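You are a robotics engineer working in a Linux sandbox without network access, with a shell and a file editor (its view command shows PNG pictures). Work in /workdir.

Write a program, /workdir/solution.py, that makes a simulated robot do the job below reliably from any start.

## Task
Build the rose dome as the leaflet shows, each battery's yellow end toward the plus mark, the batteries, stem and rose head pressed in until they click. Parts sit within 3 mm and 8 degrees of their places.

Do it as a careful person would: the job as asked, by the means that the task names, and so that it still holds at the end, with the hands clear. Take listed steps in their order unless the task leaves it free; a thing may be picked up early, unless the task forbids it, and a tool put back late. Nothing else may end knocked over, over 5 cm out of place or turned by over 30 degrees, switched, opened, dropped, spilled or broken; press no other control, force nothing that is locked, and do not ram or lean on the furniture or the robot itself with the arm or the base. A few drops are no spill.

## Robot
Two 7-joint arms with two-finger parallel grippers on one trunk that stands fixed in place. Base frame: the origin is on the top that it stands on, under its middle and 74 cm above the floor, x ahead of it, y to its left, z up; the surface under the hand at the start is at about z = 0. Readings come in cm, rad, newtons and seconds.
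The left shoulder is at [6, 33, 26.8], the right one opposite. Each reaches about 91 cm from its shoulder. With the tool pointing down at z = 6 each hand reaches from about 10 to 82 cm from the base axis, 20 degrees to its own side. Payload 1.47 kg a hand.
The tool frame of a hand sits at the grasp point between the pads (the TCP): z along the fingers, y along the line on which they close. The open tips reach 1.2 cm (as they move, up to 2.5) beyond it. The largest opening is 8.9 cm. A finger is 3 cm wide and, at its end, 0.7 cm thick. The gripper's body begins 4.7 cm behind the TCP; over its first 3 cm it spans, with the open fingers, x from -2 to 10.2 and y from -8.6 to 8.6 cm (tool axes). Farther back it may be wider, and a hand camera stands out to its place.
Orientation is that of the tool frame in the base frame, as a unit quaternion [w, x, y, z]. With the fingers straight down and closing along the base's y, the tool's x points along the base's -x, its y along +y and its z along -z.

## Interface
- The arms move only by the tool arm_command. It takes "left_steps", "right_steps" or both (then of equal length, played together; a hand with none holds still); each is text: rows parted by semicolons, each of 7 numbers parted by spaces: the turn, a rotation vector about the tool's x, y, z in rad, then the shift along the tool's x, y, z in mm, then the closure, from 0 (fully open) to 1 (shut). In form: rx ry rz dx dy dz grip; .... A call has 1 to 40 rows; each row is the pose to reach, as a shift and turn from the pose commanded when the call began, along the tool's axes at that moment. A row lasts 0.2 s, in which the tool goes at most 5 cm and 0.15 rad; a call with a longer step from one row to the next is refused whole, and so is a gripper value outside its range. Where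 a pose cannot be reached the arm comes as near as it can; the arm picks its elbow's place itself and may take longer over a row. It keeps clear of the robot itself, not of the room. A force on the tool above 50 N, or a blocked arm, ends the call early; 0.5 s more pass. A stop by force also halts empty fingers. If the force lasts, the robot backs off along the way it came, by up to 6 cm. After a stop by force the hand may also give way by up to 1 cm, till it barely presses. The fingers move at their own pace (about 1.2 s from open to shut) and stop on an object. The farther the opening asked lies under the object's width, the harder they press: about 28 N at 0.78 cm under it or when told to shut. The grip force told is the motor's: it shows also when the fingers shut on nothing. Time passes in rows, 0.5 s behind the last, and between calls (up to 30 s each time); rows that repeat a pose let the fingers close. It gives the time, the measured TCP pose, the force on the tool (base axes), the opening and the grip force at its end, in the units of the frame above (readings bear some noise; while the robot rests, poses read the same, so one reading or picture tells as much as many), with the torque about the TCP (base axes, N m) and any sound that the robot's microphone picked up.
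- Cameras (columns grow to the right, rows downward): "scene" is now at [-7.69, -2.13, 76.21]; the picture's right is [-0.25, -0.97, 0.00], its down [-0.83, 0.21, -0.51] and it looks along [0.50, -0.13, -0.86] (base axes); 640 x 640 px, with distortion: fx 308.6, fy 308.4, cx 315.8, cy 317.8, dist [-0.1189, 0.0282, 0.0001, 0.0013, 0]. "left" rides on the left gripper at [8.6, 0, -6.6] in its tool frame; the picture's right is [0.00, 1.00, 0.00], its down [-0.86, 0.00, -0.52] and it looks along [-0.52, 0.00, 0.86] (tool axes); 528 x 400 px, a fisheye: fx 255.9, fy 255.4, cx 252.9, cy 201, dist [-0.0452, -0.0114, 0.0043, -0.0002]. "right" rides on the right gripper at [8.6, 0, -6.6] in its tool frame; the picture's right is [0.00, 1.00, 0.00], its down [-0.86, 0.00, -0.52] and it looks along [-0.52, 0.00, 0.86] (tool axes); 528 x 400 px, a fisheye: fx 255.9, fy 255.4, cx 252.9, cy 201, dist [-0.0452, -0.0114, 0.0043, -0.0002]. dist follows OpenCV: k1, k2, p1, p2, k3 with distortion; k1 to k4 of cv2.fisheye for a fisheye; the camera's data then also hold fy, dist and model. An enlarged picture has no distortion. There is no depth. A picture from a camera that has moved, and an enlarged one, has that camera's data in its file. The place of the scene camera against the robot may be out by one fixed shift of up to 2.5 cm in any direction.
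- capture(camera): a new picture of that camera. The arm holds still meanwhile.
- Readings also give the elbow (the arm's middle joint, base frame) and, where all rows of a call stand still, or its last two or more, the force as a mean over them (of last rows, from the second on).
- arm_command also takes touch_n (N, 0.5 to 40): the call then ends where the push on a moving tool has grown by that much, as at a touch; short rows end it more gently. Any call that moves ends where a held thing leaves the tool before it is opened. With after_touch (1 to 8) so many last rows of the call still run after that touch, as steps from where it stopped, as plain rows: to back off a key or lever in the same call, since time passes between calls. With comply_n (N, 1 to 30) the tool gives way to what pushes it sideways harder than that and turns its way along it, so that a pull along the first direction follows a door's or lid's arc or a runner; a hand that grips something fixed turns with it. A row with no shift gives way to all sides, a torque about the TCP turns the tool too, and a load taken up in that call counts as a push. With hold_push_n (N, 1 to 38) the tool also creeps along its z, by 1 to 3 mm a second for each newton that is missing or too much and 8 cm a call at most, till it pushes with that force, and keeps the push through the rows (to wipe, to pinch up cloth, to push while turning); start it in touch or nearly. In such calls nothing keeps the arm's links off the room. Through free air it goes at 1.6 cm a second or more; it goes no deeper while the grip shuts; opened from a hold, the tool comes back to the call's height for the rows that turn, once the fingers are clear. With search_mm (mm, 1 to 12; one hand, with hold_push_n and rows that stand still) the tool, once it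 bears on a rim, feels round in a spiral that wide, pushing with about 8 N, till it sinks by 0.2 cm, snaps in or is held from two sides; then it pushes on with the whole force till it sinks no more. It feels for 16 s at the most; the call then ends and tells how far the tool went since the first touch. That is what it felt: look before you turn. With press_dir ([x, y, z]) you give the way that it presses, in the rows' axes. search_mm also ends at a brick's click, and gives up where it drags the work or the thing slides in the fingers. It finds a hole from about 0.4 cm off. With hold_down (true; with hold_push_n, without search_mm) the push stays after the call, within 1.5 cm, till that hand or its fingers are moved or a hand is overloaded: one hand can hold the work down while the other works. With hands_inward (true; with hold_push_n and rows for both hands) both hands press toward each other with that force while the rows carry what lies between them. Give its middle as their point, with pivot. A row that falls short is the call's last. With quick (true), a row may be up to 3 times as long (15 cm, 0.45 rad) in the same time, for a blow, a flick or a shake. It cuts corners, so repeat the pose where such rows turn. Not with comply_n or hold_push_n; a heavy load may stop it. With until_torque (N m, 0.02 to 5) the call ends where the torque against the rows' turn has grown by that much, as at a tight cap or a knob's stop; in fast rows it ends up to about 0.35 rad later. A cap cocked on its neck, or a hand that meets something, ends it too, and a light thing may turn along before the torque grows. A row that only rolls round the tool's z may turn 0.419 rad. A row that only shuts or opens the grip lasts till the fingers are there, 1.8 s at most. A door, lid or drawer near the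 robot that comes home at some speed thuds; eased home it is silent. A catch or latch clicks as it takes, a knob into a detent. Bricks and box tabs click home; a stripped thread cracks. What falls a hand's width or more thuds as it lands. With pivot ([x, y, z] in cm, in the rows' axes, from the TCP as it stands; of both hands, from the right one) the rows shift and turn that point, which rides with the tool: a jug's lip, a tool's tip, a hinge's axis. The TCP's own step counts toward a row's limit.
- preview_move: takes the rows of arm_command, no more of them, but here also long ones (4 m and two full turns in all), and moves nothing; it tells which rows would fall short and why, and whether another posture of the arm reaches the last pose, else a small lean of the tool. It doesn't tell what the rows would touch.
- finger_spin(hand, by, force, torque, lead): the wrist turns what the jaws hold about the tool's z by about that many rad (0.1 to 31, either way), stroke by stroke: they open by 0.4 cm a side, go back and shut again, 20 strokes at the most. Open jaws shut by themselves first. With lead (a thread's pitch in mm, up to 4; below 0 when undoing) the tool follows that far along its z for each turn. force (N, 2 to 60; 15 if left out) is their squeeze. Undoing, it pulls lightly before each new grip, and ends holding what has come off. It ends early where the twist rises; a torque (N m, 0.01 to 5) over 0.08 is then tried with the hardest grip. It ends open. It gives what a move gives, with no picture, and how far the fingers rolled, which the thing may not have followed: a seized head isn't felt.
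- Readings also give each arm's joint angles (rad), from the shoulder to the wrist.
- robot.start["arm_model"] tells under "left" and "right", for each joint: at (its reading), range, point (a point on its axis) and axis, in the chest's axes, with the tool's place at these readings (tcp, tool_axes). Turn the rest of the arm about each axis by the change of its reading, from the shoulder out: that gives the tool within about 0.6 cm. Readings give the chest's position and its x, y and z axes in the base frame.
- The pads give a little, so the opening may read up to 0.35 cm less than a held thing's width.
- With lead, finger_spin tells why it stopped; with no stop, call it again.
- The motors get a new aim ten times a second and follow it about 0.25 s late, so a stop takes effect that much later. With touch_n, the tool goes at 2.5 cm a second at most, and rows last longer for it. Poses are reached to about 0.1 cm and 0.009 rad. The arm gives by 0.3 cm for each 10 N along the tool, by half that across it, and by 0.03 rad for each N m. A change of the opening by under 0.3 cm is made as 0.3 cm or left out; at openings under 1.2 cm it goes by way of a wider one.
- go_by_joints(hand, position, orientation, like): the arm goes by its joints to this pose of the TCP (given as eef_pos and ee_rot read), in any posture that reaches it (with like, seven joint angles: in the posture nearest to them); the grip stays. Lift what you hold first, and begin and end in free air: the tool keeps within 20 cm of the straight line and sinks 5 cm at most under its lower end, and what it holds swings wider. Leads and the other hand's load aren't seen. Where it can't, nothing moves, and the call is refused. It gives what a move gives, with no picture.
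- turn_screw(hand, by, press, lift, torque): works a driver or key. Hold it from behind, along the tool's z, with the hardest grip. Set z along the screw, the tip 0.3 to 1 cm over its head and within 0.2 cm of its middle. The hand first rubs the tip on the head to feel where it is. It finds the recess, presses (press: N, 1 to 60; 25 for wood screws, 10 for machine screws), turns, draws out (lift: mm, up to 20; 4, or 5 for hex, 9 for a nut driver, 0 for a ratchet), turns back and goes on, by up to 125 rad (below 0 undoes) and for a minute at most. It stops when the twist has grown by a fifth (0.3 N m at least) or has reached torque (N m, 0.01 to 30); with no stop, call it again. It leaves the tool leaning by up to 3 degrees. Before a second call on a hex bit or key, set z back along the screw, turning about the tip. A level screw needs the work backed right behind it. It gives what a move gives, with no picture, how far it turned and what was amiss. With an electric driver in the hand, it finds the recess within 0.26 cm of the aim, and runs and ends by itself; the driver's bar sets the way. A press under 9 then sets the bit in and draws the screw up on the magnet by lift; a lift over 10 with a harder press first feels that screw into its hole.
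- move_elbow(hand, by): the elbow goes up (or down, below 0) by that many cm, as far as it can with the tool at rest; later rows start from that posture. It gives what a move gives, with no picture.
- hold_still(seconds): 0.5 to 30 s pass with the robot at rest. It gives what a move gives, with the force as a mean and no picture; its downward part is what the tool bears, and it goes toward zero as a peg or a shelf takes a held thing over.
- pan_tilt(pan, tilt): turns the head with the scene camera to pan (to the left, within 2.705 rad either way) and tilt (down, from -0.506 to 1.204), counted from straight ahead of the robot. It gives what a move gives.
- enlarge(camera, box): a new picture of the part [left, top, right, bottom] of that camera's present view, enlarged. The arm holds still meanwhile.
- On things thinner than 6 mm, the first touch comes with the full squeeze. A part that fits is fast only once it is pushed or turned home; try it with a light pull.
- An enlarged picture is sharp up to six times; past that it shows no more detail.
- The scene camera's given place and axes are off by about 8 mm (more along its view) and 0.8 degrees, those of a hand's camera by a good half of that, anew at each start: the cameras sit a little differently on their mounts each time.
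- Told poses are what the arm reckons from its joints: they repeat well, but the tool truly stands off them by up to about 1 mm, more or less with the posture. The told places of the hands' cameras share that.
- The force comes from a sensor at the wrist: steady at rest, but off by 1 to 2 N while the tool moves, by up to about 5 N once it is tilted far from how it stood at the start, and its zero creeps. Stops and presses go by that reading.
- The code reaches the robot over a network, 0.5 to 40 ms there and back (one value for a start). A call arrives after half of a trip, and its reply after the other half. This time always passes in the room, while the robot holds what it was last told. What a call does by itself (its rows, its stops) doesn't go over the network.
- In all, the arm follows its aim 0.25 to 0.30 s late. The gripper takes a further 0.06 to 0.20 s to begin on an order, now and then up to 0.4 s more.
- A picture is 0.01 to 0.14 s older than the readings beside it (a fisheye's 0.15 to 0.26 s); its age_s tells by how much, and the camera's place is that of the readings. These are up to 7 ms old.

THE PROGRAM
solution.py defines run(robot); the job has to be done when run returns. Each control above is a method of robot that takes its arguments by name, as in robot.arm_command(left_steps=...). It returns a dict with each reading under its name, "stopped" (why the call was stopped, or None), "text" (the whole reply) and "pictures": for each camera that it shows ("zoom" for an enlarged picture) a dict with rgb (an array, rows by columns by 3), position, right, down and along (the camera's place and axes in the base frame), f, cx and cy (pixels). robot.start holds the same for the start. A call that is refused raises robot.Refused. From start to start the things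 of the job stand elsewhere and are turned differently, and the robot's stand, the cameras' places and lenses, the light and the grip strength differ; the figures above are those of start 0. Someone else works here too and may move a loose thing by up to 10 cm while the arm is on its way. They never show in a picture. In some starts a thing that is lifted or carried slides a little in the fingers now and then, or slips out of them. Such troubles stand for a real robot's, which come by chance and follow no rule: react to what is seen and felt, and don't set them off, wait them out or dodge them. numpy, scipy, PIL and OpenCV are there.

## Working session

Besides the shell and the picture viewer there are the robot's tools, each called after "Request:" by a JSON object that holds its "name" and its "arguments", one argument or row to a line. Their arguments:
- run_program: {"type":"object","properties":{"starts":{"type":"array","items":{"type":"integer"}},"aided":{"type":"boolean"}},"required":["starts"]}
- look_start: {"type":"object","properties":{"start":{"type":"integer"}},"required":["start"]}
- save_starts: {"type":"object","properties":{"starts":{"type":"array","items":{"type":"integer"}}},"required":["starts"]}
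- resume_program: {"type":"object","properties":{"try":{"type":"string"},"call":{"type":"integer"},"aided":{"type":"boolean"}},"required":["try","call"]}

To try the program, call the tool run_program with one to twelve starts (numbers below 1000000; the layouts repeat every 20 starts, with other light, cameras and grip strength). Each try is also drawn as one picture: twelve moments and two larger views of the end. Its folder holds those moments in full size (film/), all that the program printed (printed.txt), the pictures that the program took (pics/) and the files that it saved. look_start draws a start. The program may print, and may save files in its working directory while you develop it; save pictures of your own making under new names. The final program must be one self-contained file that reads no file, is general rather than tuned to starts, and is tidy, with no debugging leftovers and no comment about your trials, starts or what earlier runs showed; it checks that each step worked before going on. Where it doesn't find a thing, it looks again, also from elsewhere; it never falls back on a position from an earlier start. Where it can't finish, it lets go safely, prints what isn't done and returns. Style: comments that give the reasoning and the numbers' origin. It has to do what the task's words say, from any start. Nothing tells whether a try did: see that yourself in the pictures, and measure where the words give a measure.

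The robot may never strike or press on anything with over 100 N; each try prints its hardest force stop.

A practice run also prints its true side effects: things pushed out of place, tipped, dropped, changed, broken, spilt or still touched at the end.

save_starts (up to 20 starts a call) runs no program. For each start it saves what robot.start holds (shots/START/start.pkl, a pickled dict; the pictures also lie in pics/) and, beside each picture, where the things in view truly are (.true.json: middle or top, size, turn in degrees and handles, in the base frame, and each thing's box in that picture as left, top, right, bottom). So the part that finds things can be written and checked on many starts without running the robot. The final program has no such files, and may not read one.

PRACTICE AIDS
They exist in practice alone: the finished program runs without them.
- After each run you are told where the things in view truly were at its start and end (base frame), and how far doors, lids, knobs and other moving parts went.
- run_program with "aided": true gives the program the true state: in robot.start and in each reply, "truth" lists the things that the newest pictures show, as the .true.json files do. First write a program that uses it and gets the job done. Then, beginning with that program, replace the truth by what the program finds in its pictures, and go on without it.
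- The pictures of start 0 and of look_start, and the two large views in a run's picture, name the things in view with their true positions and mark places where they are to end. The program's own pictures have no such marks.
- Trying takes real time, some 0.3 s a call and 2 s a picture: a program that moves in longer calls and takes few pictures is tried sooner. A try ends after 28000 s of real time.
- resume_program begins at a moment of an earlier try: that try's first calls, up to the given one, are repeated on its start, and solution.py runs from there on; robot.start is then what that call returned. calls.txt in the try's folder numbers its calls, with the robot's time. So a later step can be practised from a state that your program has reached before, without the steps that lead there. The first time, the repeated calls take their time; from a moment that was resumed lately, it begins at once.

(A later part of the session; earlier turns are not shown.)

```bash
cd /workdir && cat dev/e_things.py
```

```text
# ---------------------------------------------------------------- the things on the table

ABOVE = 100 * UP
SEEN = 0.3      # the share of an outline that has to be found for a thing to count as there
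FIXED = 0.002   # as a spread: this turn is not to be fitted


def by_hue(rows):
    """The same rows, deaf to brightness: shadows and black things then count for nothing."""
    cues = rows[:, 9:]
    tinted = np.ptp(cues, axis=1, keepdims=True) > 0
    return np.hstack([rows[:, :9], np.where(tinted, 1.5 * (cues - cues.mean(1, keepdims=True)), cues)])


def widened(rows, by):
    """The same rows, scanned with a longer step from inside to outside."""
    return rows * ([1] * 6 + [by] * 3 + [1] * 3)


def beads(radius, z, size, count, turn=0.0):
    """So many spheres of this size on a level circle."""
    middles = radius * heading(turn + np.arange(count) * TURN / count) + z * UP
    return np.column_stack([middles, np.full(count, size)])


def pole(heights, size):
    return np.array([(0, 0, z, size) for z in heights], float)


class Thing:
    """Something that is found from above and that the arms keep clear of."""

    middle = np.zeros(3)   # the point by which it is found, in its own frame
    raised = 0.0           # how high its foot is expected
    rests = ()             # the ways in which it may lie after a fall: (tilt, bearing of the tilt's axis) in degrees
    askew = False          # it lies so that the scan does not know it

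    def __init__(self, name, outline, solid, turns, core, sure, plan=None, pitch=0.25):
        self.name, self.outline = name, outline
        self.solid = np.vstack(solid)   # spheres that fill it
        self.top = (self.solid[:, 2] + self.solid[:, 3]).max()
        self.turns = turns              # how often it looks the same in a full turn; 0: round
        self.core = core                # radius of the patch of table that it has to itself
        self.sure = sure                # scan score from which it counts as seen
        self.plan = outline(ABOVE) if plan is None else plan   # what the scan looks for
        self.pitch = pitch              # the scan's cell
        self.pose = None                # unknown till it is seen, and while it is held
        self.seat = None                # its pose in the base's frame, once it is built in
        self.last_place = 30 * X        # where to begin looking for it
        self.misses = []                # places where a close look did not find it

    @property
    def place(self):
        return self.pose(self.middle)

    def yaws(self):
        """Steps that move its outer edge by under three scan cells."""
        if not self.turns:
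            return np.zeros(1)
        span = TURN / self.turns
        return np.linspace(0, span, int(span * length(self.plan[:, :2]).max() / (2.6 * self.pitch)) + 2)[:-1]

    def from_scan(self, pose, view):
        """Its pose, given where the scan found its plan; of like turns the one it had before."""
        if self.pose is None or self.turns == 1:
            return pose
        turn = wrap(pose.yaw - self.pose.yaw, TURN / self.turns) if self.turns else 0.0
        return upright(pose.p, self.pose.yaw + turn)

    def gauge(self, views, guess):
        """Its exact pose from close views, with the share of its outline that was seen there."""
        turns = np.linspace(-0.35, 0.35, 9) if self.turns else [0.0]
        return locate(views, self.outline, [guess * Pose(R=rot(turn * UP)) for turn in turns], 1.6,
                      [0.3, 0.3, 0.5, FIXED, FIXED, 0.1 if self.turns else FIXED])

    def spheres(self, pose):
        return placed(pose.p[None], pose.R[None], self.solid)[0]

    def lowest(self, pose):
        """The height of its underside."""
        return pose.p[2] if pose.tilt < 0.1 else (self.spheres(pose)[:, 2:] @ [1, -1]).min()

    def extent(self, pose):
        """Points all over what is measured of it, by which a picture is framed."""
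        return pose(all_round(self.outline))

    def obstacles(self):
        return [balls(self.spheres(self.pose))]


class Board(Thing):
    """A wooden plate; parts may lie on it."""

    def __init__(self, name, half, pegs, turns, sure, pitch):
        super().__init__(name, slab_outline(*half), pegs, turns, 0, sure, pitch=pitch)
        self.half = np.array(half)

    def from_scan(self, pose, view):
        """Fingers pass close by its edges and pegs, so the scan's coarse steps are not good enough."""
        pose = super().from_scan(pose, view)
        exact, score = fit([view], self.outline, pose, [0.4, 0.4, FIXED, FIXED, FIXED, 0.04], 0.8)
        return exact if score > 0.3 else pose

    def obstacles(self):
        return super().obstacles() + [block(self.pose, self.half)]


class Base(Thing):
    def __init__(self):
        cradles = [(x, y, 2.8, 1.0) for x in (-1.9, 0, 1.9) for y in (CRADLE_Y, -CRADLE_Y)]
        super().__init__("base", base_outline, [cradles, pole([3.0, 3.9, 4.8, 5.7], 0.72)], 1, 7.0, 0.72,
                         base_outline(ABOVE)[::2], 0.33)
        # What the scan sees of it when the cover hides its marks, and when the dome is on as well.
        covered = np.vstack([rim(PLINTH_TOP, PLINTH_R, PAPER, n=48), by_hue(rim(DECK + 1.5, 5.2, GREEN))])
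        knob = np.vstack([rim(PLINTH_TOP + FLANGE, 1.7, YELLOW, n=16), rim(PLINTH_TOP + KNOB_TOP, 1.0, YELLOW, n=8)])
        self.covered, self.domed = (Thing("base", None, self.solid, 0, 7.0, sure, plan, 0.33)
                                    for sure, plan in ((0.6, covered), (0.3, np.vstack([covered, knob]))))

    def from_scan(self, pose, view):
        """The parts are lined up with its marks, so the scan's steps of 10 degrees are not good enough."""
        exact, score = fit([view], base_outline, pose, [0.4, 0.4, FIXED, FIXED, FIXED, 0.15], 0.6)
        return exact if score > 0.3 else pose

    def obstacles(self):
        return super().obstacles() + [cylinder(self.pose.p, PLINTH_R, PLINTH_TOP), cylinder(self.pose.p, 5.3, DECK)]


class Leaflet(Thing):
    def __init__(self):
        super().__init__("leaflet", leaflet_outline, [pole([0], 0)], 1, 0, 0.45,
                         widened(leaflet_outline(ABOVE), 1.5), 0.5)

    def yaws(self):
        return np.radians(np.arange(-30, 31, 2.0))   # it stands facing the robot

    def obstacles(self):
        back, face = self.pose.inverse(), unit([-LEAFLET_TOP, 0, LEAFLET_BACK])

        def distance(points):
            p = back(points)
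            return np.maximum.reduce([p @ face, np.abs(p[..., 1]) - 21, p[..., 2] - LEAFLET_TOP, p[..., 0] - 19.3])
        return [distance]


# ---------------------------------------------------------------- the parts and their grips

ROUND = np.arange(16) * TURN / 16
LEANS = (0.0, 0.22, -0.22, 0.42, -0.42, 0.6, -0.6)
STANDING = 0.6   # up to this tilt a part stands on its foot


def grips(sides, leans, low, contact, width, across=0.0, ahead=0.0):
    """Grips from above, as (tool pose in the part's frame, cost), the camera toward each of sides.

    The fingers' lowest corner is at height low, and at height contact the pads' middle is on
    the part's axis, but for across (along the tool's y) and ahead (the axis toward the camera).
    """
    made = []
    for lean in leans:
        slope, rise = np.tan(abs(lean)) + 1e-9, contact - low
        covered = min(rise / slope, 2 * FINGER_HALF / np.cos(lean) - rise * slope)
        way = 1 if lean >= 0 else -1
        for side in sides:
            R = pointing_down(side, lean)
            corner = low * UP + (way * (covered - rise * slope) / 2 - ahead) * heading(side)
            made.append((Pose(corner + R @ [-way * FINGER_HALF, across, -tip_reach(width)], R),
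                         3 * abs(lean) + 8 * lean ** 2))
    return made


def along_leaves(count, leans, low, contact, width, across):
    """One pad on a leaf's tip, the other against the two leaves opposite."""
    leaves = np.arange(count) * TURN / count
    return [grip for way in (1, -1)
            for grip in grips(leaves + way * np.pi / 2, leans, low, contact, width, way * across)]


def from_below(ups, depth, width):
    """Grips that reach so far up from a part's foot and lean toward one of the sides that may then be turned up."""
    over = Pose(R=rot(np.pi * X))
    # Over the table the hand can lean by 0.65 rad toward its camera, and by 1.1 rad away from it.
    return [(over * grip, 25 * (2.2 - abs(lean) - (1.1 if lean > 0 else 0.65)))
            for lean in (1.1, 0.8, 0.65, 0.55, 0.4, -0.85, -1.0, -1.1, -1.4)
            for grip, _ in grips(np.pi * (lean < 0) - np.array(ups), [lean], -depth, -depth / 2, width)]


def from_beside(sides, leans, height, past, width):
    """Grips of a part that lies on one of its sides: they lean so far from its axis, toward the side that is up.

    The fingertips' corner that is farther from the part's foot is at this height of it, so far past its axis.
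    """
    made = []
    for lean in leans:
        for side in sides:
            R = pointing_down(side + np.pi * (lean < 0), lean)
            corner = height * UP - past * heading(side)
            made.append((Pose(corner + R @ [np.sign(lean) * FINGER_HALF, 0, -tip_reach(width)], R), 6 * abs(abs(lean) - 1.3)))
    return made


def lying(foot, axis):
    """The pose of a round part with this foot and axis, its x upward."""
    return Pose(foot, axes_from(axis, np.cross(axis, UP) + 1e-6 * Y))


class Part(Thing):
    """A thing that is built in: how it is gripped and where it goes."""

    click = False    # it has to be pressed home
    heavy = False    # it has to hang straight
    clear = False    # the camera sees through it
    green = False    # it is hard to tell from the green build behind it
    squeeze = 0.0    # the opening that is asked for to hold it
    pushes = 3, 6, 4, 9  # the forces with which it is helped onto its guide and along it
    slack = 0.4      # it is down when it bears within so much of its height
    play = 0.6       # seen farther from the axis, it is not on its guide
    seen = SEEN      # the share of its outline from which it counts as being the right way up
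    tint = GREEN     # how it stands out from the table
    overturned = None   # the hold by which it is turned over when it lies upside down
    sideways = None     # the hold by which it is built in straight from lying on its side

    def fitting(self, grips, widths, wide, height, lead, **traits):
        self.usual = grips, widths, wide
        self.hold_by(self.usual)
        self.loose = wide          # the opening with which the fingers leave it in the build
        self.height = height       # of its foot in the finished dome
        self.lead = lead           # how far above that it meets what guides it
        self.held_outline = self.outline
        self.fast = False          # whether it has clicked
        vars(self).update(traits)
        return self

    def hold_by(self, hold):
        """A hold is a list of grips, the least and greatest opening while they hold, and the opening with which they come."""
        self.hold = self.grips, self.widths, self.wide = hold
        self.tries = np.zeros(len(self.grips))   # how often each grip has come to nothing

    def lies(self, post):
        """Choose the hold for the way it has come to lie; post: where the base is, if it lies on that."""
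        self.hold_by(self.pose.tilt > 1.9 and self.overturned or self.pose.tilt > STANDING and self.sideways or self.usual)
        if self.hold is self.sideways and not self.turns:
            self.pose = lying(self.pose.p, self.pose.axis)

    @property
    def askew(self):
        return self.pose.tilt > 0.25

    def gauge_resting(self, views, place):
        """Its pose near place, whichever way up it lies; it may also lean on something by some 25 degrees."""
        def attempt(tilt, bearing):
            rest = Pose(R=rot(np.radians(tilt) * heading(np.radians(bearing))))
            rest = rest.shifted(-at_height(rest(self.solid[:, :3].mean(0)), self.lowest(rest)))
            yaws = np.arange(0, TURN if tilt % 180 else TURN / (self.turns or 50), 0.13)
            guess = max((upright(place, yaw) * rest for yaw in yaws),
                        key=lambda guess: sum(search(view, self.outline, [guess], 4.5)[1] for view in views[::2]))
            pose, _ = locate(views, self.outline, [guess], 4.5, [0.3, 0.3, 0.5, 0.15, 0.15, 0.15])
            pose, score = fit(views, self.outline, pose, [0.3, 0.3, 0.3, 0.15, 0.15, 0.15])
            log("  rest", tilt, bearing, "%.2f" % score, "tilt %.0f" % np.degrees(pose.tilt))   #D
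            # Upside down, much of the outline is the same; what counts is how many edges are explained.
            return (score - 0.3) * sum(len(in_picture(view, pose, self.outline)[0]) for view in views), pose, score

        found = [attempt(*rest) for rest in self.rests]
        if max(score for *_, score in found) < 0.45:
            found += [attempt(tilt + 25, bearing) for tilt, _ in self.rests[:2] for bearing in (90, -90, 0)]
        return max(found, key=lambda one: one[0])[1:]

    def seats(self):
        """Its poses in the finished dome, in the base's frame; the leaflet lines all up with x."""
        count = self.turns or len(ROUND)
        return [upright(self.height * UP, k * TURN / count) for k in range(count)]

    def gauge_built(self, views, due):
        """Its pose in the build. Green on green, any edge counts; clutter alone then scores under 0.3."""
        if self.clear:
            return locate(views, dome_foot_outline, [due], 0.9, [0.3, 0.3, FIXED, FIXED, FIXED, FIXED])
        if self.green:
            pose, score = fit(views, lambda eye: self.outline(eye) * ([1] * 9 + [0] * 3), due,
                              [0.15, 0.15, 0.2, FIXED, FIXED, 0.08 if self.turns else FIXED])
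            if score > 0.42:
                return pose, score
        return self.gauge(views, due)

    def gauge_held(self, view, guess):
        """Its pose in the fingers. One view tells depth poorly, so that is trusted unless it has slid."""
        spread = np.array([0.3, 0.15, 0.04, 0.02, 0.05, 0.1 if self.turns else FIXED])
        found, _ = search(view, self.held_outline, [guess], 1.3, view.tool.axis)
        fits = [fit([view], self.held_outline, start, spread, frame=view.tool.R) for start in (guess, found)]
        # Mostly it has stayed where it was; a slide has to explain clearly more edges.
        stayed, slid = (score * len(in_picture(view, pose, self.held_outline)[0]) for pose, score in fits)
        pose, score = fits[int(slid > 1.15 * stayed)]
        if length(pose.p - guess.p) > 0.25:
            spread[2], spread[4] = 0.5, 0.12
            pose, score = fit([view], self.held_outline, pose, spread, frame=view.tool.R)
        return pose, score


class Battery(Part):
    def __init__(self):
        solid = [(x, 0, CELL_R, CELL_R) for x in np.linspace(-1.8, 1.8, 5)]
        super().__init__("battery", battery_outline, solid, 1, 1.0, 0.75, by_hue(battery_outline(ABOVE)))
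        # The fingers have to fit between the cradle's lugs, 3.4 cm apart and 1.1 cm above its foot.
        # It first bears on the clips, 0.65 cm above its place.
        self.fitting(grips([0, np.pi], LEANS, 0.25, 1.1, 1.4), (1.1, 1.7), 2.7, CRADLE_Z + 0.05, 1.5,
                     click=True, slack=0.9, loose=2.2, rests=[(0, 0)])

    def rolled(self, pose, post=None):
        """The same pose with the grips on top; beside the post they lean by 0.2 rad, so that the inner finger misses it."""
        along, middle = pose.R[:, 0], pose(CELL_R * UP)
        across = unit(np.cross(UP, along))
        roll = 0 if post is None else -0.2 * np.sign(across @ (middle - post))
        return Pose(middle, axes_from(np.cross(along, across), across) @ rot(roll * X)) * Pose(-CELL_R * UP)

    def lies(self, post):
        super().lies(post)
        self.pose = self.rolled(self.pose, post)

    def seats(self):
        return [self.rolled(Pose([0, side * CRADLE_Y, self.height]), np.zeros(3)) for side in (1, -1)]


class Rose(Part):
    """It lies on its side, x upward. The pads take its bloom from above; the tool leans to stand it up."""

    middle = BLOOM_Z * UP
    askew = False

    def __init__(self):
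        solid = [pole([BLOOM_Z], BLOOM_R), pole([0.6], 0.85), pole([1.8], 1.1)]
        super().__init__("rose head", socket_outline, solid, 0, 2.0, 0.85, by_hue(rim(BLOOM_R, 2.3, RED)), 0.4)
        made = []
        for lean in np.radians([35, 45, 55, 65, 75, 85]):
            for side in (0.0, 0.2, -0.2):
                R = pointing_down(side, lean)
                # The tips reach 1.3 cm past the bloom's middle.
                made.append((Pose(self.middle + R[:, 2] * (1.3 - tip_reach(5.0)), R), 2 * abs(lean - 0.9) + 5 * abs(side)))
        self.fitting(made, (4.0, 5.9), 7.0, 11.6, 0.9, click=True, green=True, play=1.6, tint=RED, rests=[(75, 0)])
        self.sideways = self.usual

    def bloom(self, views, guess):
        """The middle of the red ball near guess, or None."""
        points = []
        for view in views:
            red = view.shades[..., 0] - view.shades[..., 1:].max(-1) > 0.55
            pixels = np.argwhere(ndimage.binary_opening(red))[:, ::-1].astype(np.int32)
            pixels = pixels[length(pixels - view.pixels(guess)) < 3.6 * view.scale(guess)]
            if len(pixels) < 6 * view.scale(guess) ** 2:   # its outline holds about 15 square cm
                return None
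            hull = cv2.moments(cv2.convexHull(pixels))
            points.append(view.camera.p + view.rays(np.array([hull["m10"], hull["m01"]]) / hull["m00"]))
        return crossing([view.camera.p for view in views], points, guess)

    def pointing(self, views, bloom):
        """Its pose with the socket in the greenest of all directions round the bloom."""
        k = np.arange(1500) + 0.5   # a golden-angle spiral spreads directions evenly
        rise = 1 - 2 * k / len(k)
        ways = heading(2.39996 * k) * np.sqrt(1 - rise ** 2)[:, None] + UP * rise[:, None]
        ways = ways[ways[:, 2] > -0.42]   # lower, the socket would be in the table
        score = 0
        for view in views:
            green = view.shades[..., 1] - view.shades[..., 0]
            green = cv2.GaussianBlur(np.clip(green - np.median(green), 0, 0.3), (0, 0), 0.35 * view.scale(bloom))
            score = score + sample(green, view.pixels(bloom + 3.6 * ways)[:, None])[:, 0]
        return lying(bloom + BLOOM_Z * ways[score.argmax()], -ways[score.argmax()])

    def from_scan(self, pose, view):
        return self.pointing([view], pose.p + BLOOM_R * UP)

    def gauge(self, views, guess):
        bloom = self.bloom(views, guess(self.middle))
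        if bloom is None:
            return guess, 0.0
        if guess.tilt < 0.3:   # upright, it hides its socket
            return guess.shifted(bloom - guess(self.middle)), 1.0
        pose, score = fit(views, socket_outline, self.pointing(views, bloom), [0.3, 0.3, 0.3, 0.1, 0.1, 0.1], 0.4)
        return lying(pose.p, bloom - pose.p), score

    gauge_built = gauge

    def gauge_resting(self, views, place):
        return self.gauge(views, lying(place + BLOOM_R * UP + BLOOM_Z * X, -X))

    def extent(self, pose):
        return pose(np.vstack([np.zeros(3), self.middle + BLOOM_R * np.vstack([np.eye(3), -np.eye(3)])]))

    def gauge_held(self, view, guess):
        """Squeezed, the bloom stays where it is but may turn, so the socket is looked for all round."""
        found, _ = search(view, socket_outline, [guess], 1.3, view.camera.axis)
        pose, score = fit([view], socket_outline, found, [0.3, 0.3, 0.3, 0.1, 0.1, 0.1])
        return Pose(pose.p, between(guess.axis, guess(self.middle) - pose.p) @ guess.R), score


class Bow(Part):
    """It is soft: the fingers squash it along the line on which they close, and it springs back."""

    def __init__(self):
        loops = [beads(r, z, size, 2) for r, z, size in ((2.2, 0.8, 0.6), (3.7, 1.0, 1.0), (3.9, 1.9, 0.9))]
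        tails = [beads(r, 0.4, size, 2, np.radians(-48)) for r, size in ((2.4, 0.5), (3.9, 0.8))]
        super().__init__("bow", bow_outline, [pole([0.6], 1.4), *loops, *tails], 2, 1.5, 0.62, by_hue(bow_outline(ABOVE)))
        # The pads take its ring between loops and tails; asked for 1.95 cm, they hold it with about 7 N.
        # The ring is oval then, yet just wide enough for the knob's edge to enter, at which it springs round.
        self.fitting(grips([-0.47, np.pi - 0.47], LEANS, 0.2, 0.8, 2.4), (1.6, 3.2), 4.3, PLINTH_TOP + FLANGE,
                     KNOB_TOP - FLANGE, squeeze=1.95, tint=RED, rests=[(0, 0), (180, 0), (144, 0)])
        self.overturned = from_below([np.pi / 2, -np.pi / 2], 0.45, 2.4), self.widths, 3.8

    def gauge_built(self, views, due):
        """The knob tells where it has to be; only its turn is open."""
        def outline(eye):
            return past_post(bow_outline(eye), eye, KNOB_R, KNOB_TOP - FLANGE)
        return max((fit(views, outline, due * Pose(R=rot(turn * UP)), [0.1, 0.1, 0.2, FIXED, FIXED, 0.05])
                    for turn in np.linspace(-0.48, 0.48, 13)), key=lambda found: found[1])

    def gauge_held(self, view, guess):
        across = guess.R.T @ view.tool.R[:, 1]
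        squash = np.eye(3) - (1 - view.gap / (2 * BOW_R)) * np.outer(across, across)
        self.held_outline = moved(Pose(R=squash), bow_outline)
        return super().gauge_held(view, guess)


def leaf_part(name, outline, count, height, leaf, sure, pitch, plan, on_side):
    """on_side: its tilt when it lies on its hub's foot and two leaves."""
    solid = [pole([0.6, height - 0.6], 0.65)] + [beads(r, z, size, count) for r, z, size in leaf]
    part = Part(name, outline, solid, count, 0.7, sure, plan, pitch)
    gaps = (np.arange(count) + 0.5) * TURN / count   # between its leaves
    part.rests = [(0, 0), (180, 0), (on_side, np.degrees(gaps[0]) - 90)]
    part.overturned = from_below(gaps + np.pi, 0.75, 1.3), (1.0, 1.7), 2.7
    return part


def make_parts():
    """The parts in the leaflet's order."""
    solid = [beads(3.9, 1.3, 1.35, 16), beads(2.0, 1.4, 1.3, 6), pole([2.8], 1.25)]
    cover = Part("moss cover", cover_outline, solid, 0, 5.0, 0.65,
                 by_hue(np.vstack([rim(1.5, 5.2, GREEN), rim(4, 1.2, -YELLOW, n=12)])), 0.4)
    cover.fitting(grips(ROUND, LEANS, 2.95, 3.6, 2.3), (1.9, 2.7), 3.8, DECK, 1.75, rests=[(0, 0)])

    ring = Part("light ring", ring_outline, [beads(1.7, 0.55, 0.58, 12)], 8, 2.0, 0.73, ring_outline(ABOVE)[:56], 0.2)
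    ring.fitting(grips(ROUND, LEANS, 0.2, 0.7, 4.3), (3.8, 4.9), 5.8, 5.2, 1.2,
                 seen=0.5, tint=3 * BRIGHT, rests=[(0, 0), (180, 0), (90, 0)])
    ring.overturned = from_below(ROUND, 1.0, 4.3), *ring.usual[1:]

    shaft = np.vstack([rim(z, STEM_R, GREEN, n=8) for z in (3, 4, 5, 6, 7, 7.5)] + [rim(2, HUB_R, GREEN, n=16)])
    stem = Part("stem", stem_outline, [pole(np.arange(0.3, 7.5, 0.59), 0.33), pole([1.8], 0.68)], 0, 0.7, 0.5, shaft, 0.2)
    # It stands in a socket of the peg board. The tips take it just over its collar, and push on that.
    stem.fitting(grips(ROUND, LEANS[:3], 2.1, 3.6, 0.6, ahead=0.7), (0.3, 0.9), 2.4, 4.8, 1.6,
                 click=True, green=True, raised=1.2, held_outline=stem_foot_outline, rests=[(94, 0), (0, 0)])
    # Lying, it is pinched with the fingers' lower corner 0.15 cm over the table, and the other one clear of its collar.
    stem.sideways = [(grip, cost + height - 5) for height in (5.0, 6.5, 8.3)
                     for grip, cost in from_beside([0], (1.05, 1.2, 1.55, -1.2, -1.35, -1.5), height, 0.3, 0.6)], stem.widths, 1.7

    pair = leaf_part("leaf pair", pair_outline, 2, 1.8, [(1.5, 1.1, 0.8), (2.5, 1.3, 1.2), (3.8, 1.5, 0.8)],
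                     0.7, 0.25, pair_outline(ABOVE)[:-48], 71)
    # Pinched by its leaves' edges it would roll; leaning, the fingers reach its hub with one corner.
    pair.fitting(grips([0, np.pi], [0.42, -0.42], 0.9, 1.3, 1.3) + grips([0, np.pi], [0.6, -0.6], 0.7, 1.1, 1.3),
                 (1.1, 1.7), 2.7, 6.8, 5.7, green=True)
    # On its side it is too squat to be tipped up: it would only slide. Its hub is free up to 0.8 cm from the foot.
    pair.sideways = from_beside([np.pi / 2, -np.pi / 2], (-1.15, -1.24, -1.3), 0.45, 0.5, 1.3), (1.0, 1.7), 2.3

    trio = leaf_part("leaf trio", trio_outline, 3, 1.8, [(1.4, 1.2, 0.6), (2.3, 1.2, 0.8)],
                     0.72, 0.25, trio_outline(ABOVE)[:-48], 51)
    trio.fitting(along_leaves(3, LEANS, 0.3, 1.3, 4.8, 0.78), (3.4, 5.3), 6.2, 8.6, 3.9, green=True)

    star = leaf_part("sepal star", star_outline, 5, 1.2, [(1.4, 1.0, 0.45)], 0.5, 0.2,
                     np.vstack([star_outline(ABOVE)[:-48], widened(by_hue(rim(1.1, 1.55, GREEN, n=20)), 3.5)]), 49)
    star.fitting(along_leaves(5, LEANS, 0.2, 1.05, 3.45, 0.17), (2.7, 3.9), 4.8, 10.4, 2.1, green=True)

    # The thin gold band is scanned as two steps, each with its inner sample on the band.
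    band = [rim(0.2, DOME_R - 0.1 + 0.27 * way, way * (YELLOW + DARK), n=24) for way in (1, -1)]
    dome = Part("dome", knob_outline, [beads(5.1, 1.0, 1.0, 16), pole([6.1, 9, 11.6], 6.1), pole([18, 19.7], 1.2)], 0, 5.8,
                0.36, np.vstack(band + [rim(FLANGE, 1.66, YELLOW, n=32), rim(20.5, KNOB_R, YELLOW, n=16)]))
    dome.fitting(grips(ROUND, LEANS[:5], 18.5, 19.7, 2.1), (1.7, 2.5), 4.0, PLINTH_TOP, 3.6, heavy=True, clear=True,
                 pushes=(3, 3, 3), slack=0.7, play=0.9, held_outline=band_outline)
    return [Battery(), Battery(), cover, ring, stem, pair, trio, star, Rose(), dome, Bow()]


def make_boards():
    """The peg board, with the stem's socket at (-8.5, 4), and the small battery rest."""
    pegs = [(0, 4, 1.7, 0.3), (8.5, 4, 1.7, 0.3), (-5.5, -4.5, 1.7, 0.3), (5.5, -4.5, 1.7, 0.3), (-8.5, 4, 1.9, 0.9)]
    return [Board("peg board", (12, 8, 1.0), pegs, 2, 0.55, 0.5), Board("rest", (4, 4, 0.8), [pole([0], 0)], 4, 0.58, 0.33)]
```

```bash
cd /workdir && cat dev/g_cell.py dev/f_table.py
```

```text
# ---------------------------------------------------------------- looking round

# From 55 cm up, seven pictures cover the top within the arms' reach: (hand, x, y).
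SURVEY = [(0, 52, 36), (0, 26, 44), (0, 22, 8), (1, 46, -2), (1, 44, -36), (1, 24, -48), (1, 16, -14)]
# Views of the base that tell a camera's shift from its turn: (bearing, lean, distance, to the side).
CALIBRATION = [(-2, 0, 24, 0), (-1, -0.37, 22, 9), (0, 0, 30, -11), (0, 0.24, 20, 0), (1, -0.28, 26, -9), (2, 0, 22, 9)]
# Pairs of moves of the tool that give two views some 8 cm apart, with their costs; rolling needs the least room.
SIGHTS = [(Pose(a * Y), Pose(b * Y), cost)
          for a, b, cost in ((-4.5, 4.5, 0), (4.5, -4.5, 0), (7, 0, 1.5), (-7, 0, 1.5), (-2.5, 2.5, 3))]
SIGHTS.append((Pose(R=rot(-0.4 * UP)), Pose(R=rot(0.4 * UP)), 4))


class Cell(Table):
    """The two arms at the table, and how they look at it."""

    def __init__(self, robot):
        super().__init__()
        self.robot, self.last, self.clicks = robot, robot.start, 0
        self.calibrated = False
        self.hands = [Hand(self, "left"), Hand(self, "right")]

    def note(self, reply):
        """Take in the robot's reply; it may tell of a click, or that a part has slipped out."""
        self.last = reply
        self.clicks += "snap" in str(reply.get("heard"))
        if reply.get("heard"): log("HEARD", reply["heard"])   #D
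        for hand in self.hands:
            if hand.part and ("left the tool" in str(reply["stopped"]) or not hand.grips(hand.part)):
                log("SLIP", hand.part.name, hand.pose(hand.held.p), hand.gap, hand.reading("finger_force"), reply["stopped"])   #D
                part, hand.part, hand.aim = hand.part, None, hand.pose
                part.last_place = hand.pose((hand.held * Pose(part.middle)).p)
                raise Lost(part, "has slipped out of the fingers")

    def bumped(self, hand, how):
        """A hand has met something in free air. No hand goes down again till the tallest thing is found anew."""
        tall = self.base if self.dome.seat or not self.dome.pose else self.dome
        self.blind = True
        raise Lost(tall, f"may be what stopped the {hand.name} hand: {how}")

    def park(self, hand):
        """Out to its own side and high up, where it is in nobody's way."""
        place = np.array([-4, 74 * np.sign(hand.chain.shoulder[1]), 38])
        if length(hand.pose.p - place) > 5 and hand.go([[Pose(place, pointing_down(side))] for side in ROUND]) is None:
            raise Trouble(f"the {hand.name} arm finds no way to the side")

    def overhead(self, hand, point, height=42.0):
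        """Bring the camera over point, and the hand higher than any loose thing. False if it can't."""
        if self.blind:
            hand.rise(32)
        self.park(hand.other)
        R = pointing_down(0, -0.3)   # so the point lies clear of the fingers in the picture
        point = at_height(point, 0)
        tool = hand.vantage(Pose(point + height * UP - R @ hand.camera.p, R), point + beads(6, 2, 0, 12)[:, :3])
        side = heading(bearing(R[:, 0]))
        spins = [upright(point, turn) * Pose(-point) for turn in ROUND]
        for lower in (0, 4, 9, 15):
            for shifts in ([0], [7, -7], [14, -14]):
                ways = [[spin * tool.shifted(by * side - lower * UP)] for by in shifts for spin in spins]
                if hand.go(ways, need=1.5) is not None:
                    return True
        return False

    def survey_view(self, which, x, y):
        hand, point = self.hands[which], np.array([x, y, 0.0])
        views = [hand.shot(point, 31)] if self.overhead(hand, point, 55) else []
        if views and hand.mount.p.any(): show("find", views, [])   #D
        return views

    def survey(self):
        """Find all things, and find out how the hands' cameras truly sit."""
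        for hand in self.hands:
            hand.rise(38)
        views = [(self.hands[spot[0]], view) for spot in SURVEY for view in self.survey_view(*spot)]
        for thing in self.things:
            self.spot(thing, [view for _, view in views])
        for thing in (self.leaflet, self.dome, self.base):
            if thing.pose is None:
                self.find(thing)
        self.blind = False
        for hand in self.hands[::-1]:
            self.calibrate(hand)
        self.calibrated = True
        for hand, view in views:
            view.camera = view.told * hand.mount
        # Till now two views could disagree by so much that one battery passed for both.
        rough = {thing: thing.place for thing in self.things if thing.pose and thing is not self.base}
        for battery in self.parts[:2]:
            battery.pose = None
        for thing, near in rough.items():
            if not self.spot(thing, [view for _, view in views if view.shows(near)], near, 4, 0.8) and thing.rests:
                thing.pose = None
                self.spot(thing, [view for _, view in views])
        log_things(self)   #D

    def views_round(self, near):
        """Views from over a place, then from all the survey's places, then from beside each of those."""
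        spots = [(int(near[1] < 0), *near[:2])] + sorted(SURVEY, key=lambda spot: length(spot[1:] - near[:2]))
        return (self.survey_view(which, x + dx, y + dy) for dx, dy in ((0, 0), (7, -7)) for which, x, y in spots)

    def find(self, thing):
        """Look for a thing where it last was, and from there on everywhere."""
        log("FIND", thing.name)   #D
        self.record(thing, None)
        self.blind |= thing in (self.dome, self.base)
        if thing.rests and self.calibrated:
            self.pick_out(thing)
        else:
            any(self.spot(thing, views) for views in self.views_round(thing.last_place))
        if thing.pose is None:
            raise Trouble(f"the {thing.name} is nowhere to be seen")
        self.blind = not all(tall.pose for tall in (self.leaflet, self.dome, self.base))

    def leads(self, part, views, patches):
        """Where in the views a fallen part may lie, the likeliest place first. It rolls by up to about 35 cm."""
        near = part.last_place
        leads = [(length((place - near)[:2]), place) for view in views if patches for place in self.strays(part, view)]
        leads += [(10.0, near)] * self.plausible(part, near)   # on the moss, green does not show
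        if self.spot(part, views):
            leads.append((min(length((part.place - near)[:2]), 5.0), part.place))
        part.pose, part.last_place = None, near
        return [place for far, place in sorted(leads, key=lambda lead: lead[0]) if far < 35]

    def pick_out(self, part):
        """Look for a part that may have fallen, at up to eight places from close by, and record how it lies."""
        looked, pose, best = [], None, SEEN + 0.05
        self.mind_dome(self.hands[int(part.last_place[1] < 0)])
        for count, views in enumerate(self.views_round(part.last_place)):
            # Much else is as pale as the ring, so such patches only count once its shape has not shown anywhere.
            for place in self.leads(part, views, part is not self.ring or count > len(SURVEY)):
                # Another green thing may score up to 0.4; more than that is the part itself.
                if best < 0.45 and len(looked) < 8 and all(length((place - other)[:2]) > 2.5 for other in looked):
                    looked.append(place)
                    found, score = self.size_up(part, place)
                    part.misses += [place] * ((score < SEEN) + (score < 0.2))
                    if score > best:
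                        pose, best = found, score
            if pose or len(looked) == 8:
                break
        self.record(part, pose)
        if pose:
            part.misses = part.misses if best < 0.45 else []
            part.lies(self.base.place if self.on_base(part) else None)

    def size_up(self, part, place):
        """The pose in which the part best explains what is seen at a place from four sides, and its score."""
        place = at_height(place, self.floor(place))
        points, views = place + beads(5, 1, 0, 8)[:, :3], []
        for hand in self.hands[::1 if place[1] > 0 else -1]:
            hand.set_gap(7)
            for side in bearing(place - hand.chain.shoulder) + np.array([1, -1, 0, 2, -2, np.pi]):
                if len(views) < 4:
                    views += self.sight(hand, Pose(place + 9 * UP, pointing_down(side)), points) or []
            if views:
                pose, score = part.gauge_resting(views, place)   #D
                show("rest_" + part.name, views, [(pose, part.outline)])   #D
                log("size up", part.name, pose.p, "tilt %.0f score %.2f" % (np.degrees(pose.tilt), score))   #D
                return pose, score   #D
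                return part.gauge_resting(views, place)   #F
        return None, 0.0

    def glance(self, hand, thing):
        """Look down on a thing and its neighbours before the hand goes among them."""
        place = thing.place
        hand = next((one for one in (hand, hand.other) if self.overhead(one, place)), None)
        if hand is None:
            raise Trouble(f"no hand finds a way over the {thing.name}")
        view = hand.shot(at_height(place, 0), 22)
        # Small things are easily mixed up as long as the cameras are not calibrated.
        missing = self.refresh(view, self.things[1:] if self.calibrated else [self.base, self.dome])
        show(f"glance_{thing.name}", view, [(t.pose, t.outline) for t in self.things if t.pose])   #D
        log("glance", thing.name, hand.name, thing.place, "missing", [t.name for t in missing])   #D
        if self.dome in missing or thing in missing:
            raise Lost(self.dome if self.dome in missing else thing)

    def mind_dome(self, hand):
        """The loose dome is tall enough for an arm to strike, so it is looked at anew before each trip down."""
        if self.dome.pose and not self.dome.seat:
            self.glance(hand, self.dome)

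    def own_fingers(self, hand):
        """A view of the fingertips, their edges in it, and the tool's pose that goes with the told camera."""
        hand.set_gap(1.5)
        hand.follow([self.backdrop(hand, hand.aim(2 * UP), 2.0)])
        view, outline = hand.shot(hand.pose(2 * UP), 3.0), tips_outline(hand.gap)
        view.tool = None   # so that the fingers don't count as hiding themselves
        tool = view.told * hand.camera.inverse()
        guesses = [tool.shifted(by * view.camera.axis) for by in np.linspace(-1.8, 1.8, 13)]
        seen, _ = fit([view], outline, search(view, outline, guesses, 1.8, view.camera.axis)[0], [0.5] * 3 + [0.02] * 3)
        *edges, weights = find_edges(view, seen, outline, 0.06)
        show("tips", view, [(seen, outline)])   #D
        return view, (*edges, weights * (weights.mean() > 0.85)), tool

    def calibrate(self, hand):
        """The camera's true mount, from six views of the base; done again if the base was moved meanwhile."""
        for _ in range(3):
            try:
                self.mind_dome(hand)
                self.glance(hand, self.base)
            except Lost as lost:
                self.find(lost.thing)
            middle = self.base.pose(3 * UP)
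            outward = bearing(middle - hand.chain.shoulder)
            views, poses = [], []
            self.park(hand.other)
            for side, lean, away, aside in CALIBRATION:
                changes = [(turn, back) for turn in (0, 0.3, -0.3, 0.6, -0.6) for back in (0, 6)]
                ways = []
                for turn, back in changes:
                    R = pointing_down(outward + side + turn, lean)
                    ways.append([Pose(middle + R @ (aside * Y - hand.camera((away + back) * UP)), R)])
                # Things are known to about 2 cm so far.
                if hand.go(ways, [3 * abs(turn) + 0.3 * back for turn, back in changes], need=3.0) is not None:
                    view = hand.shot(middle, 6.5)
                    pose, score = locate([view], base_outline, [self.base.pose], 2.5, [1, 1, 1, 0.05, 0.05, 0.1])
                    if score > 0.5:
                        views.append(view)
                        poses.append(pose)
            self.overhead(hand, middle)
            if len(views) >= 4:
                found = [find_edges(view, pose, base_outline, 0.06) for view, pose in zip(views, poses)]
                hand.camera.p = np.mean([view.tool.inverse()(view.told.p) for view in views], 0)
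                tips, edges, tool = self.own_fingers(hand)
                mount, base = calibrate(views + [tips], found + [edges], poses[0], tool)
                m0, _ = calibrate(views + [tips], found + [(*edges[:3], 0 * edges[3])], poses[0], tool)   #D
                log("tips", hand.name, edges[3].mean().round(2), "free", [round(float(beside(tips, tool, edges, tips.told * m0)[i].mean()), 3) for i in (np.r_[0:8, 16:24], np.r_[8:16], np.r_[24:32])], m0.p)   #D
                misses = [length(view.pixels(pose(DECK * UP)) - view.pixels(base(DECK * UP), view.told * mount))
                          / view.scale(base.p) for view, pose in zip(views, poses)]
                log("mount", hand.name, mount.p, rotvec(mount.R), base.p, np.degrees(base.yaw).round(1), np.array(misses))   #D
                if max(misses) < 0.25:
                    hand.mount = mount
                    return self.record(self.base, base)
        raise Trouble(f"the {hand.name} camera does not get a steady view of the base")

    def sight(self, hand, near, points, then=(), touched=None):
        """Two pictures of points, from either side of the pose near; None if there is no room.

        They are taken in a posture from which the hand can go on through the poses then, so
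        that the arm's own errors are the same in looking and in working.
        """
        self.park(hand.other)
        # Leaning more than this, the camera would look level, into the clutter of the room.
        near = near * Pose(R=rot(max(0, np.arcsin(-near.R[2, 0]) - 0.45) * Y))
        for back in (0, 3, 8, 15):
            start = near.shifted(back * unit(UP - near.axis))
            pairs = [(start * a, start * b) for a, b, _ in SIGHTS]
            pairs = [(hand.vantage(a, points), hand.vantage(b, points)) for a, b in pairs] + pairs
            ways = [[a, a.toward(b, 0.5), b, *(b.toward(pose, 0.5) for pose in then[:1]), *then] for a, b in pairs]
            chosen = hand.go(ways, [cost + plain for plain in (0, 3) for _, _, cost in SIGHTS], touched=touched)
            if chosen is not None:
                views = [hand.shot(points, 1.3)]
                hand.glide(ways[chosen][2])
                return views + [hand.shot(points, 1.3)]
        return None

    def backdrop(self, hand, point, radius):
        """A pose near by in which the camera sees this part of the hand's load against the bare table."""
        tool = hand.aim
        shifts = np.arange(0, 15.1, 2.5)[:, None] * heading(ROUND)[:, None]
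        places = (tool.p + shifts).reshape(-1, 3)
        q, ok = hand.chain.solve(places, np.tile(tool.R, (len(places), 1, 1)), np.tile(hand.q, (len(places), 1)))
        ok &= (hand.room(q, hand.gap) > 1.5) & (np.abs(q - hand.q).max(1) < 0.8)
        eye = tool(hand.camera.p)
        farther = np.linspace(1.2, eye[2] / max(eye[2] - point[2], 2), 12)[:, None]
        cone = np.hstack([eye + farther * (point - eye), farther * radius])
        bare = room_left(cone + np.pad(places - tool.p, ((0, 0), (0, 1)))[:, None], self.obstacles()[2:])
        merit = np.minimum(bare, 0).reshape(len(ROUND), -1) - 0.1 * length(shifts)
        # A place counts only if those on the way to it are free as well.
        merit[:, 1:][~np.minimum.accumulate(ok.reshape(merit.shape)[:, 1:], 1)] = -np.inf
        return Pose(places[merit.argmax()], tool.R)

# ---------------------------------------------------------------- what is known of the table

# The top, the wall behind it, and the mast of the scene camera: foot, neck, bar and leaning post.
ROOM = [lambda points: points[..., 2], lambda points: 76 - points[..., 0],
        cylinder([0, 0], 5, 4.5), cylinder([0, 0], 3.5, 8), block(Pose([-1, 0, 8.7]), np.array([7, 1.8, 1.2])),
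        block(Pose([-9.5, 0, 45], rot(-0.26 * Y)), np.array([1.2, 1, 37]))]
FEET = np.array([[6, 33], [6, -33], [0, 0]])   # of the arms and of the mast


def unseen(points):
    """While the tall things are not found, they may be anywhere but right at the arms' feet."""
    at_foot = length(points[..., None, :2] - FEET[:2]).min(-1) < 15
    return np.where(at_foot, 50.0, points[..., 2] - LEAFLET_TOP - 0.5)


def clutter(leaflet_y, points):
    """The table is 128 cm wide, with the leaflet near its middle. Other things stand in its far corners and on desks beside it."""
    x, y, z = points[..., 0], points[..., 1] - leaflet_y, points[..., 2]
    return np.minimum(np.maximum(72 - np.abs(y - 4), z - 22), np.maximum.reduce([63.5 - x, 44 - np.abs(y - 10), z - 12]))


class Table:
    """The things and where they were last seen."""

    def __init__(self):
        self.leaflet, self.boards, self.base, self.parts = Leaflet(), make_boards(), Base(), make_parts()
        self.cover, self.ring, self.stem = self.parts[2:5]
        self.rose, self.dome = self.parts[8:10]
        # Plain shapes are looked for last, when the others have claimed their places.
        self.things = [self.leaflet, *self.boards, self.base] + [self.parts[i] for i in (2, 8, 9, 10, 0, 1, 5, 6, 3, 7, 4)]
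        self.blind = True     # a tall thing may stand anywhere
        self.base_yaw = 0.0   # kept for when the cover hides the marks that show it

    def built(self):
        return [self.base] + [part for part in self.parts if part.seat is not None]

    def obstacles(self, ignore=()):
        known = [thing for thing in self.things if thing.pose and thing not in ignore]
        return (ROOM + [partial(clutter, self.leaflet.last_place[1])] + [unseen] * self.blind
                + [distance for thing in known for distance in thing.obstacles()])

    def record(self, thing, pose):
        """Note a thing's pose; what is built into the base goes with the base."""
        thing.pose = pose
        if pose:
            thing.last_place = thing.place
        if thing is self.base:
            self.base_yaw = pose.yaw if pose else self.base_yaw
            for part in self.built()[1:]:
                part.pose = pose and pose * part.seat
        board = self.boards[0]
        if thing is self.stem and pose and board.pose and board.pose.inverse()(pose.p)[0] > 0:
            board.pose = board.pose * upright([0, 0, 0], np.pi)   # the stem tells its ends apart

    def on_base(self, thing):
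        return bool(self.base.pose and length((thing.place - self.base.place)[:2]) < 4)

    def floor(self, p):
        """The height of what a thing at p stands on."""
        tops = [board.half[2] for board in self.boards
                if board.pose and (np.abs(board.pose.inverse()(p))[:2] < board.half[:2]).all()]
        if self.base.pose:
            out = length((p - self.base.place)[:2])
            tops += [top for radius, top in ((PLINTH_R, PLINTH_TOP), (5.3, DECK + 2.4 * bool(self.cover.seat))) if out < radius]
        return max(tops, default=0.0)

    def plausible(self, thing, p, view=None):
        """Not so out of reach, where it was looked for in vain, or with the leaflet in the way: it shows the parts too."""
        if not -5 < p[0] < 75.5 or length(p[:2] - FEET).min() < 7:
            return False
        if sum(length((p - miss)[:2]) < 1.5 for miss in thing.misses) > 1:
            return False
        if thing is self.leaflet:
            return p[0] > 35 and abs(p[1]) < 35
        if abs(p[1] - self.leaflet.last_place[1] - 4) > 66 or clutter(self.leaflet.last_place[1], p) < 0.5:
            return False
        if view is None or self.leaflet.pose is None:
            return True
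        return self.leaflet.obstacles()[0](p + np.linspace(0.02, 1, 40)[:, None] * (view.camera.p - p)).min() > -0.3

    def vacant(self, thing, p):
        return not any(other is not thing and other.pose and other.seat is None and other.core and thing.core
                       and length((other.place - p)[:2]) < other.core + thing.core - 0.5
                       for other in self.things)

    def strays(self, part, view):
        """The places of patches of the part's colour that no other part explains."""
        tint = view.shades @ part.tint
        table = cv2.resize(ndimage.median_filter(tint[4::8, 4::8], 17), tint.shape[::-1])   # the light is uneven
        marked = np.uint8(ndimage.binary_opening(tint - table > 0.3))
        for other in self.parts:
            if other is not part and other.pose and not other.clear and (other.tint is part.tint or other is self.rose):
                for *middle, radius in other.spheres(other.pose):
                    at = view.pixels(np.array(middle))
                    cv2.circle(marked, (int(at[0]), int(at[1])), int((radius + 0.8) * view.scale(middle)), 0, -1)
        _, _, stats, middles = cv2.connectedComponentsWithStats(cv2.dilate(marked, np.ones((3, 3))))
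        # Lying on edge it shows about a tenth of the disc that it would fill.
        disc, places = np.pi * (part.solid[:, 3] + length(part.solid[:, :3] - part.solid[:, :3].mean(0))).max() ** 2, []
        for area, ray in zip(stats[1:, cv2.CC_STAT_AREA], view.rays(middles[1:])):
            place = view.camera.p
            for height in (1.0, None):
                place = view.camera.p + ray * ((height or self.floor(place) + 1) - view.camera.p[2]) / ray[2]
            if 0.04 < area / view.scale(place) ** 2 / disc < 1.5 and view.shows(place) and self.plausible(part, place, view):
                places.append(place)
        return places

    def looks(self, thing):
        """The thing as it shows from above at this stage of the build."""
        if thing is self.base and self.cover.seat:
            return self.base.domed if self.dome.seat else self.base.covered
        return thing

    def spot(self, thing, views, near=None, radius=34.0, strict=1.0):
        """Scan the views for a thing, near a place or under each camera; records it if it is seen."""
        shown = self.looks(thing)
        plan = turned(Pose(thing.raised * UP), shown.plan)
        hits = [(score, pose, view) for view in views
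                for pose, score in scan(view, plan, shown.yaws(), view.camera.p if near is None else near, radius, shown.pitch)
                if score > 0.6 * shown.sure and self.plausible(thing, pose.p, view) and self.vacant(thing, pose.p)]

        def merit(hit):
            """A second view that agrees settles close calls."""
            same = [score for score, pose, view in hits if view is not hit[2] and length(pose.p - hit[1].p) < 2.5]
            return hit[0] + 0.15 * max(same, default=0)
        sure = [hit for hit in hits if hit[0] >= strict * shown.sure]
        if not sure:
            return False
        _, pose, view = max(sure, key=merit)
        # On a board, it is nearer to the camera along the same line of sight.
        higher = max(0, self.floor(pose.p) - thing.raised) if thing.core and thing is not self.base else 0
        sight = view.camera.p - pose.p - plan[:, 2].mean() * UP
        pose = pose.shifted(higher * sight / sight[2] + thing.raised * UP)
        self.record(thing, thing.from_scan(pose, view) if shown is thing else upright(pose.p, self.base_yaw))
        return True

    def refresh(self, view, things):
        """Bring up to date those things that the view should show; gives what is no longer to be seen."""
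        missing = []
        for thing in things:
            if thing.pose and not thing.askew and (thing is self.base or self.vacant(thing, thing.place)):
                place = thing.place
                if view.shows(upright(at_height(place, thing.raised), thing.pose.yaw)(self.looks(thing).plan[:, :3])).mean() > 0.85:
                    # Someone may have moved it by up to 10 cm; if not, a fainter trace in its place will do.
                    if not any(self.spot(thing, [view], place, *how) for how in ((2.5,), (13,), (1.5, 0.65))):
                        missing.append(thing)
                    elif length((thing.place - place)[:2]) > 1.5: log("MOVED", thing.name, place, thing.place)   #D
        return missing
```

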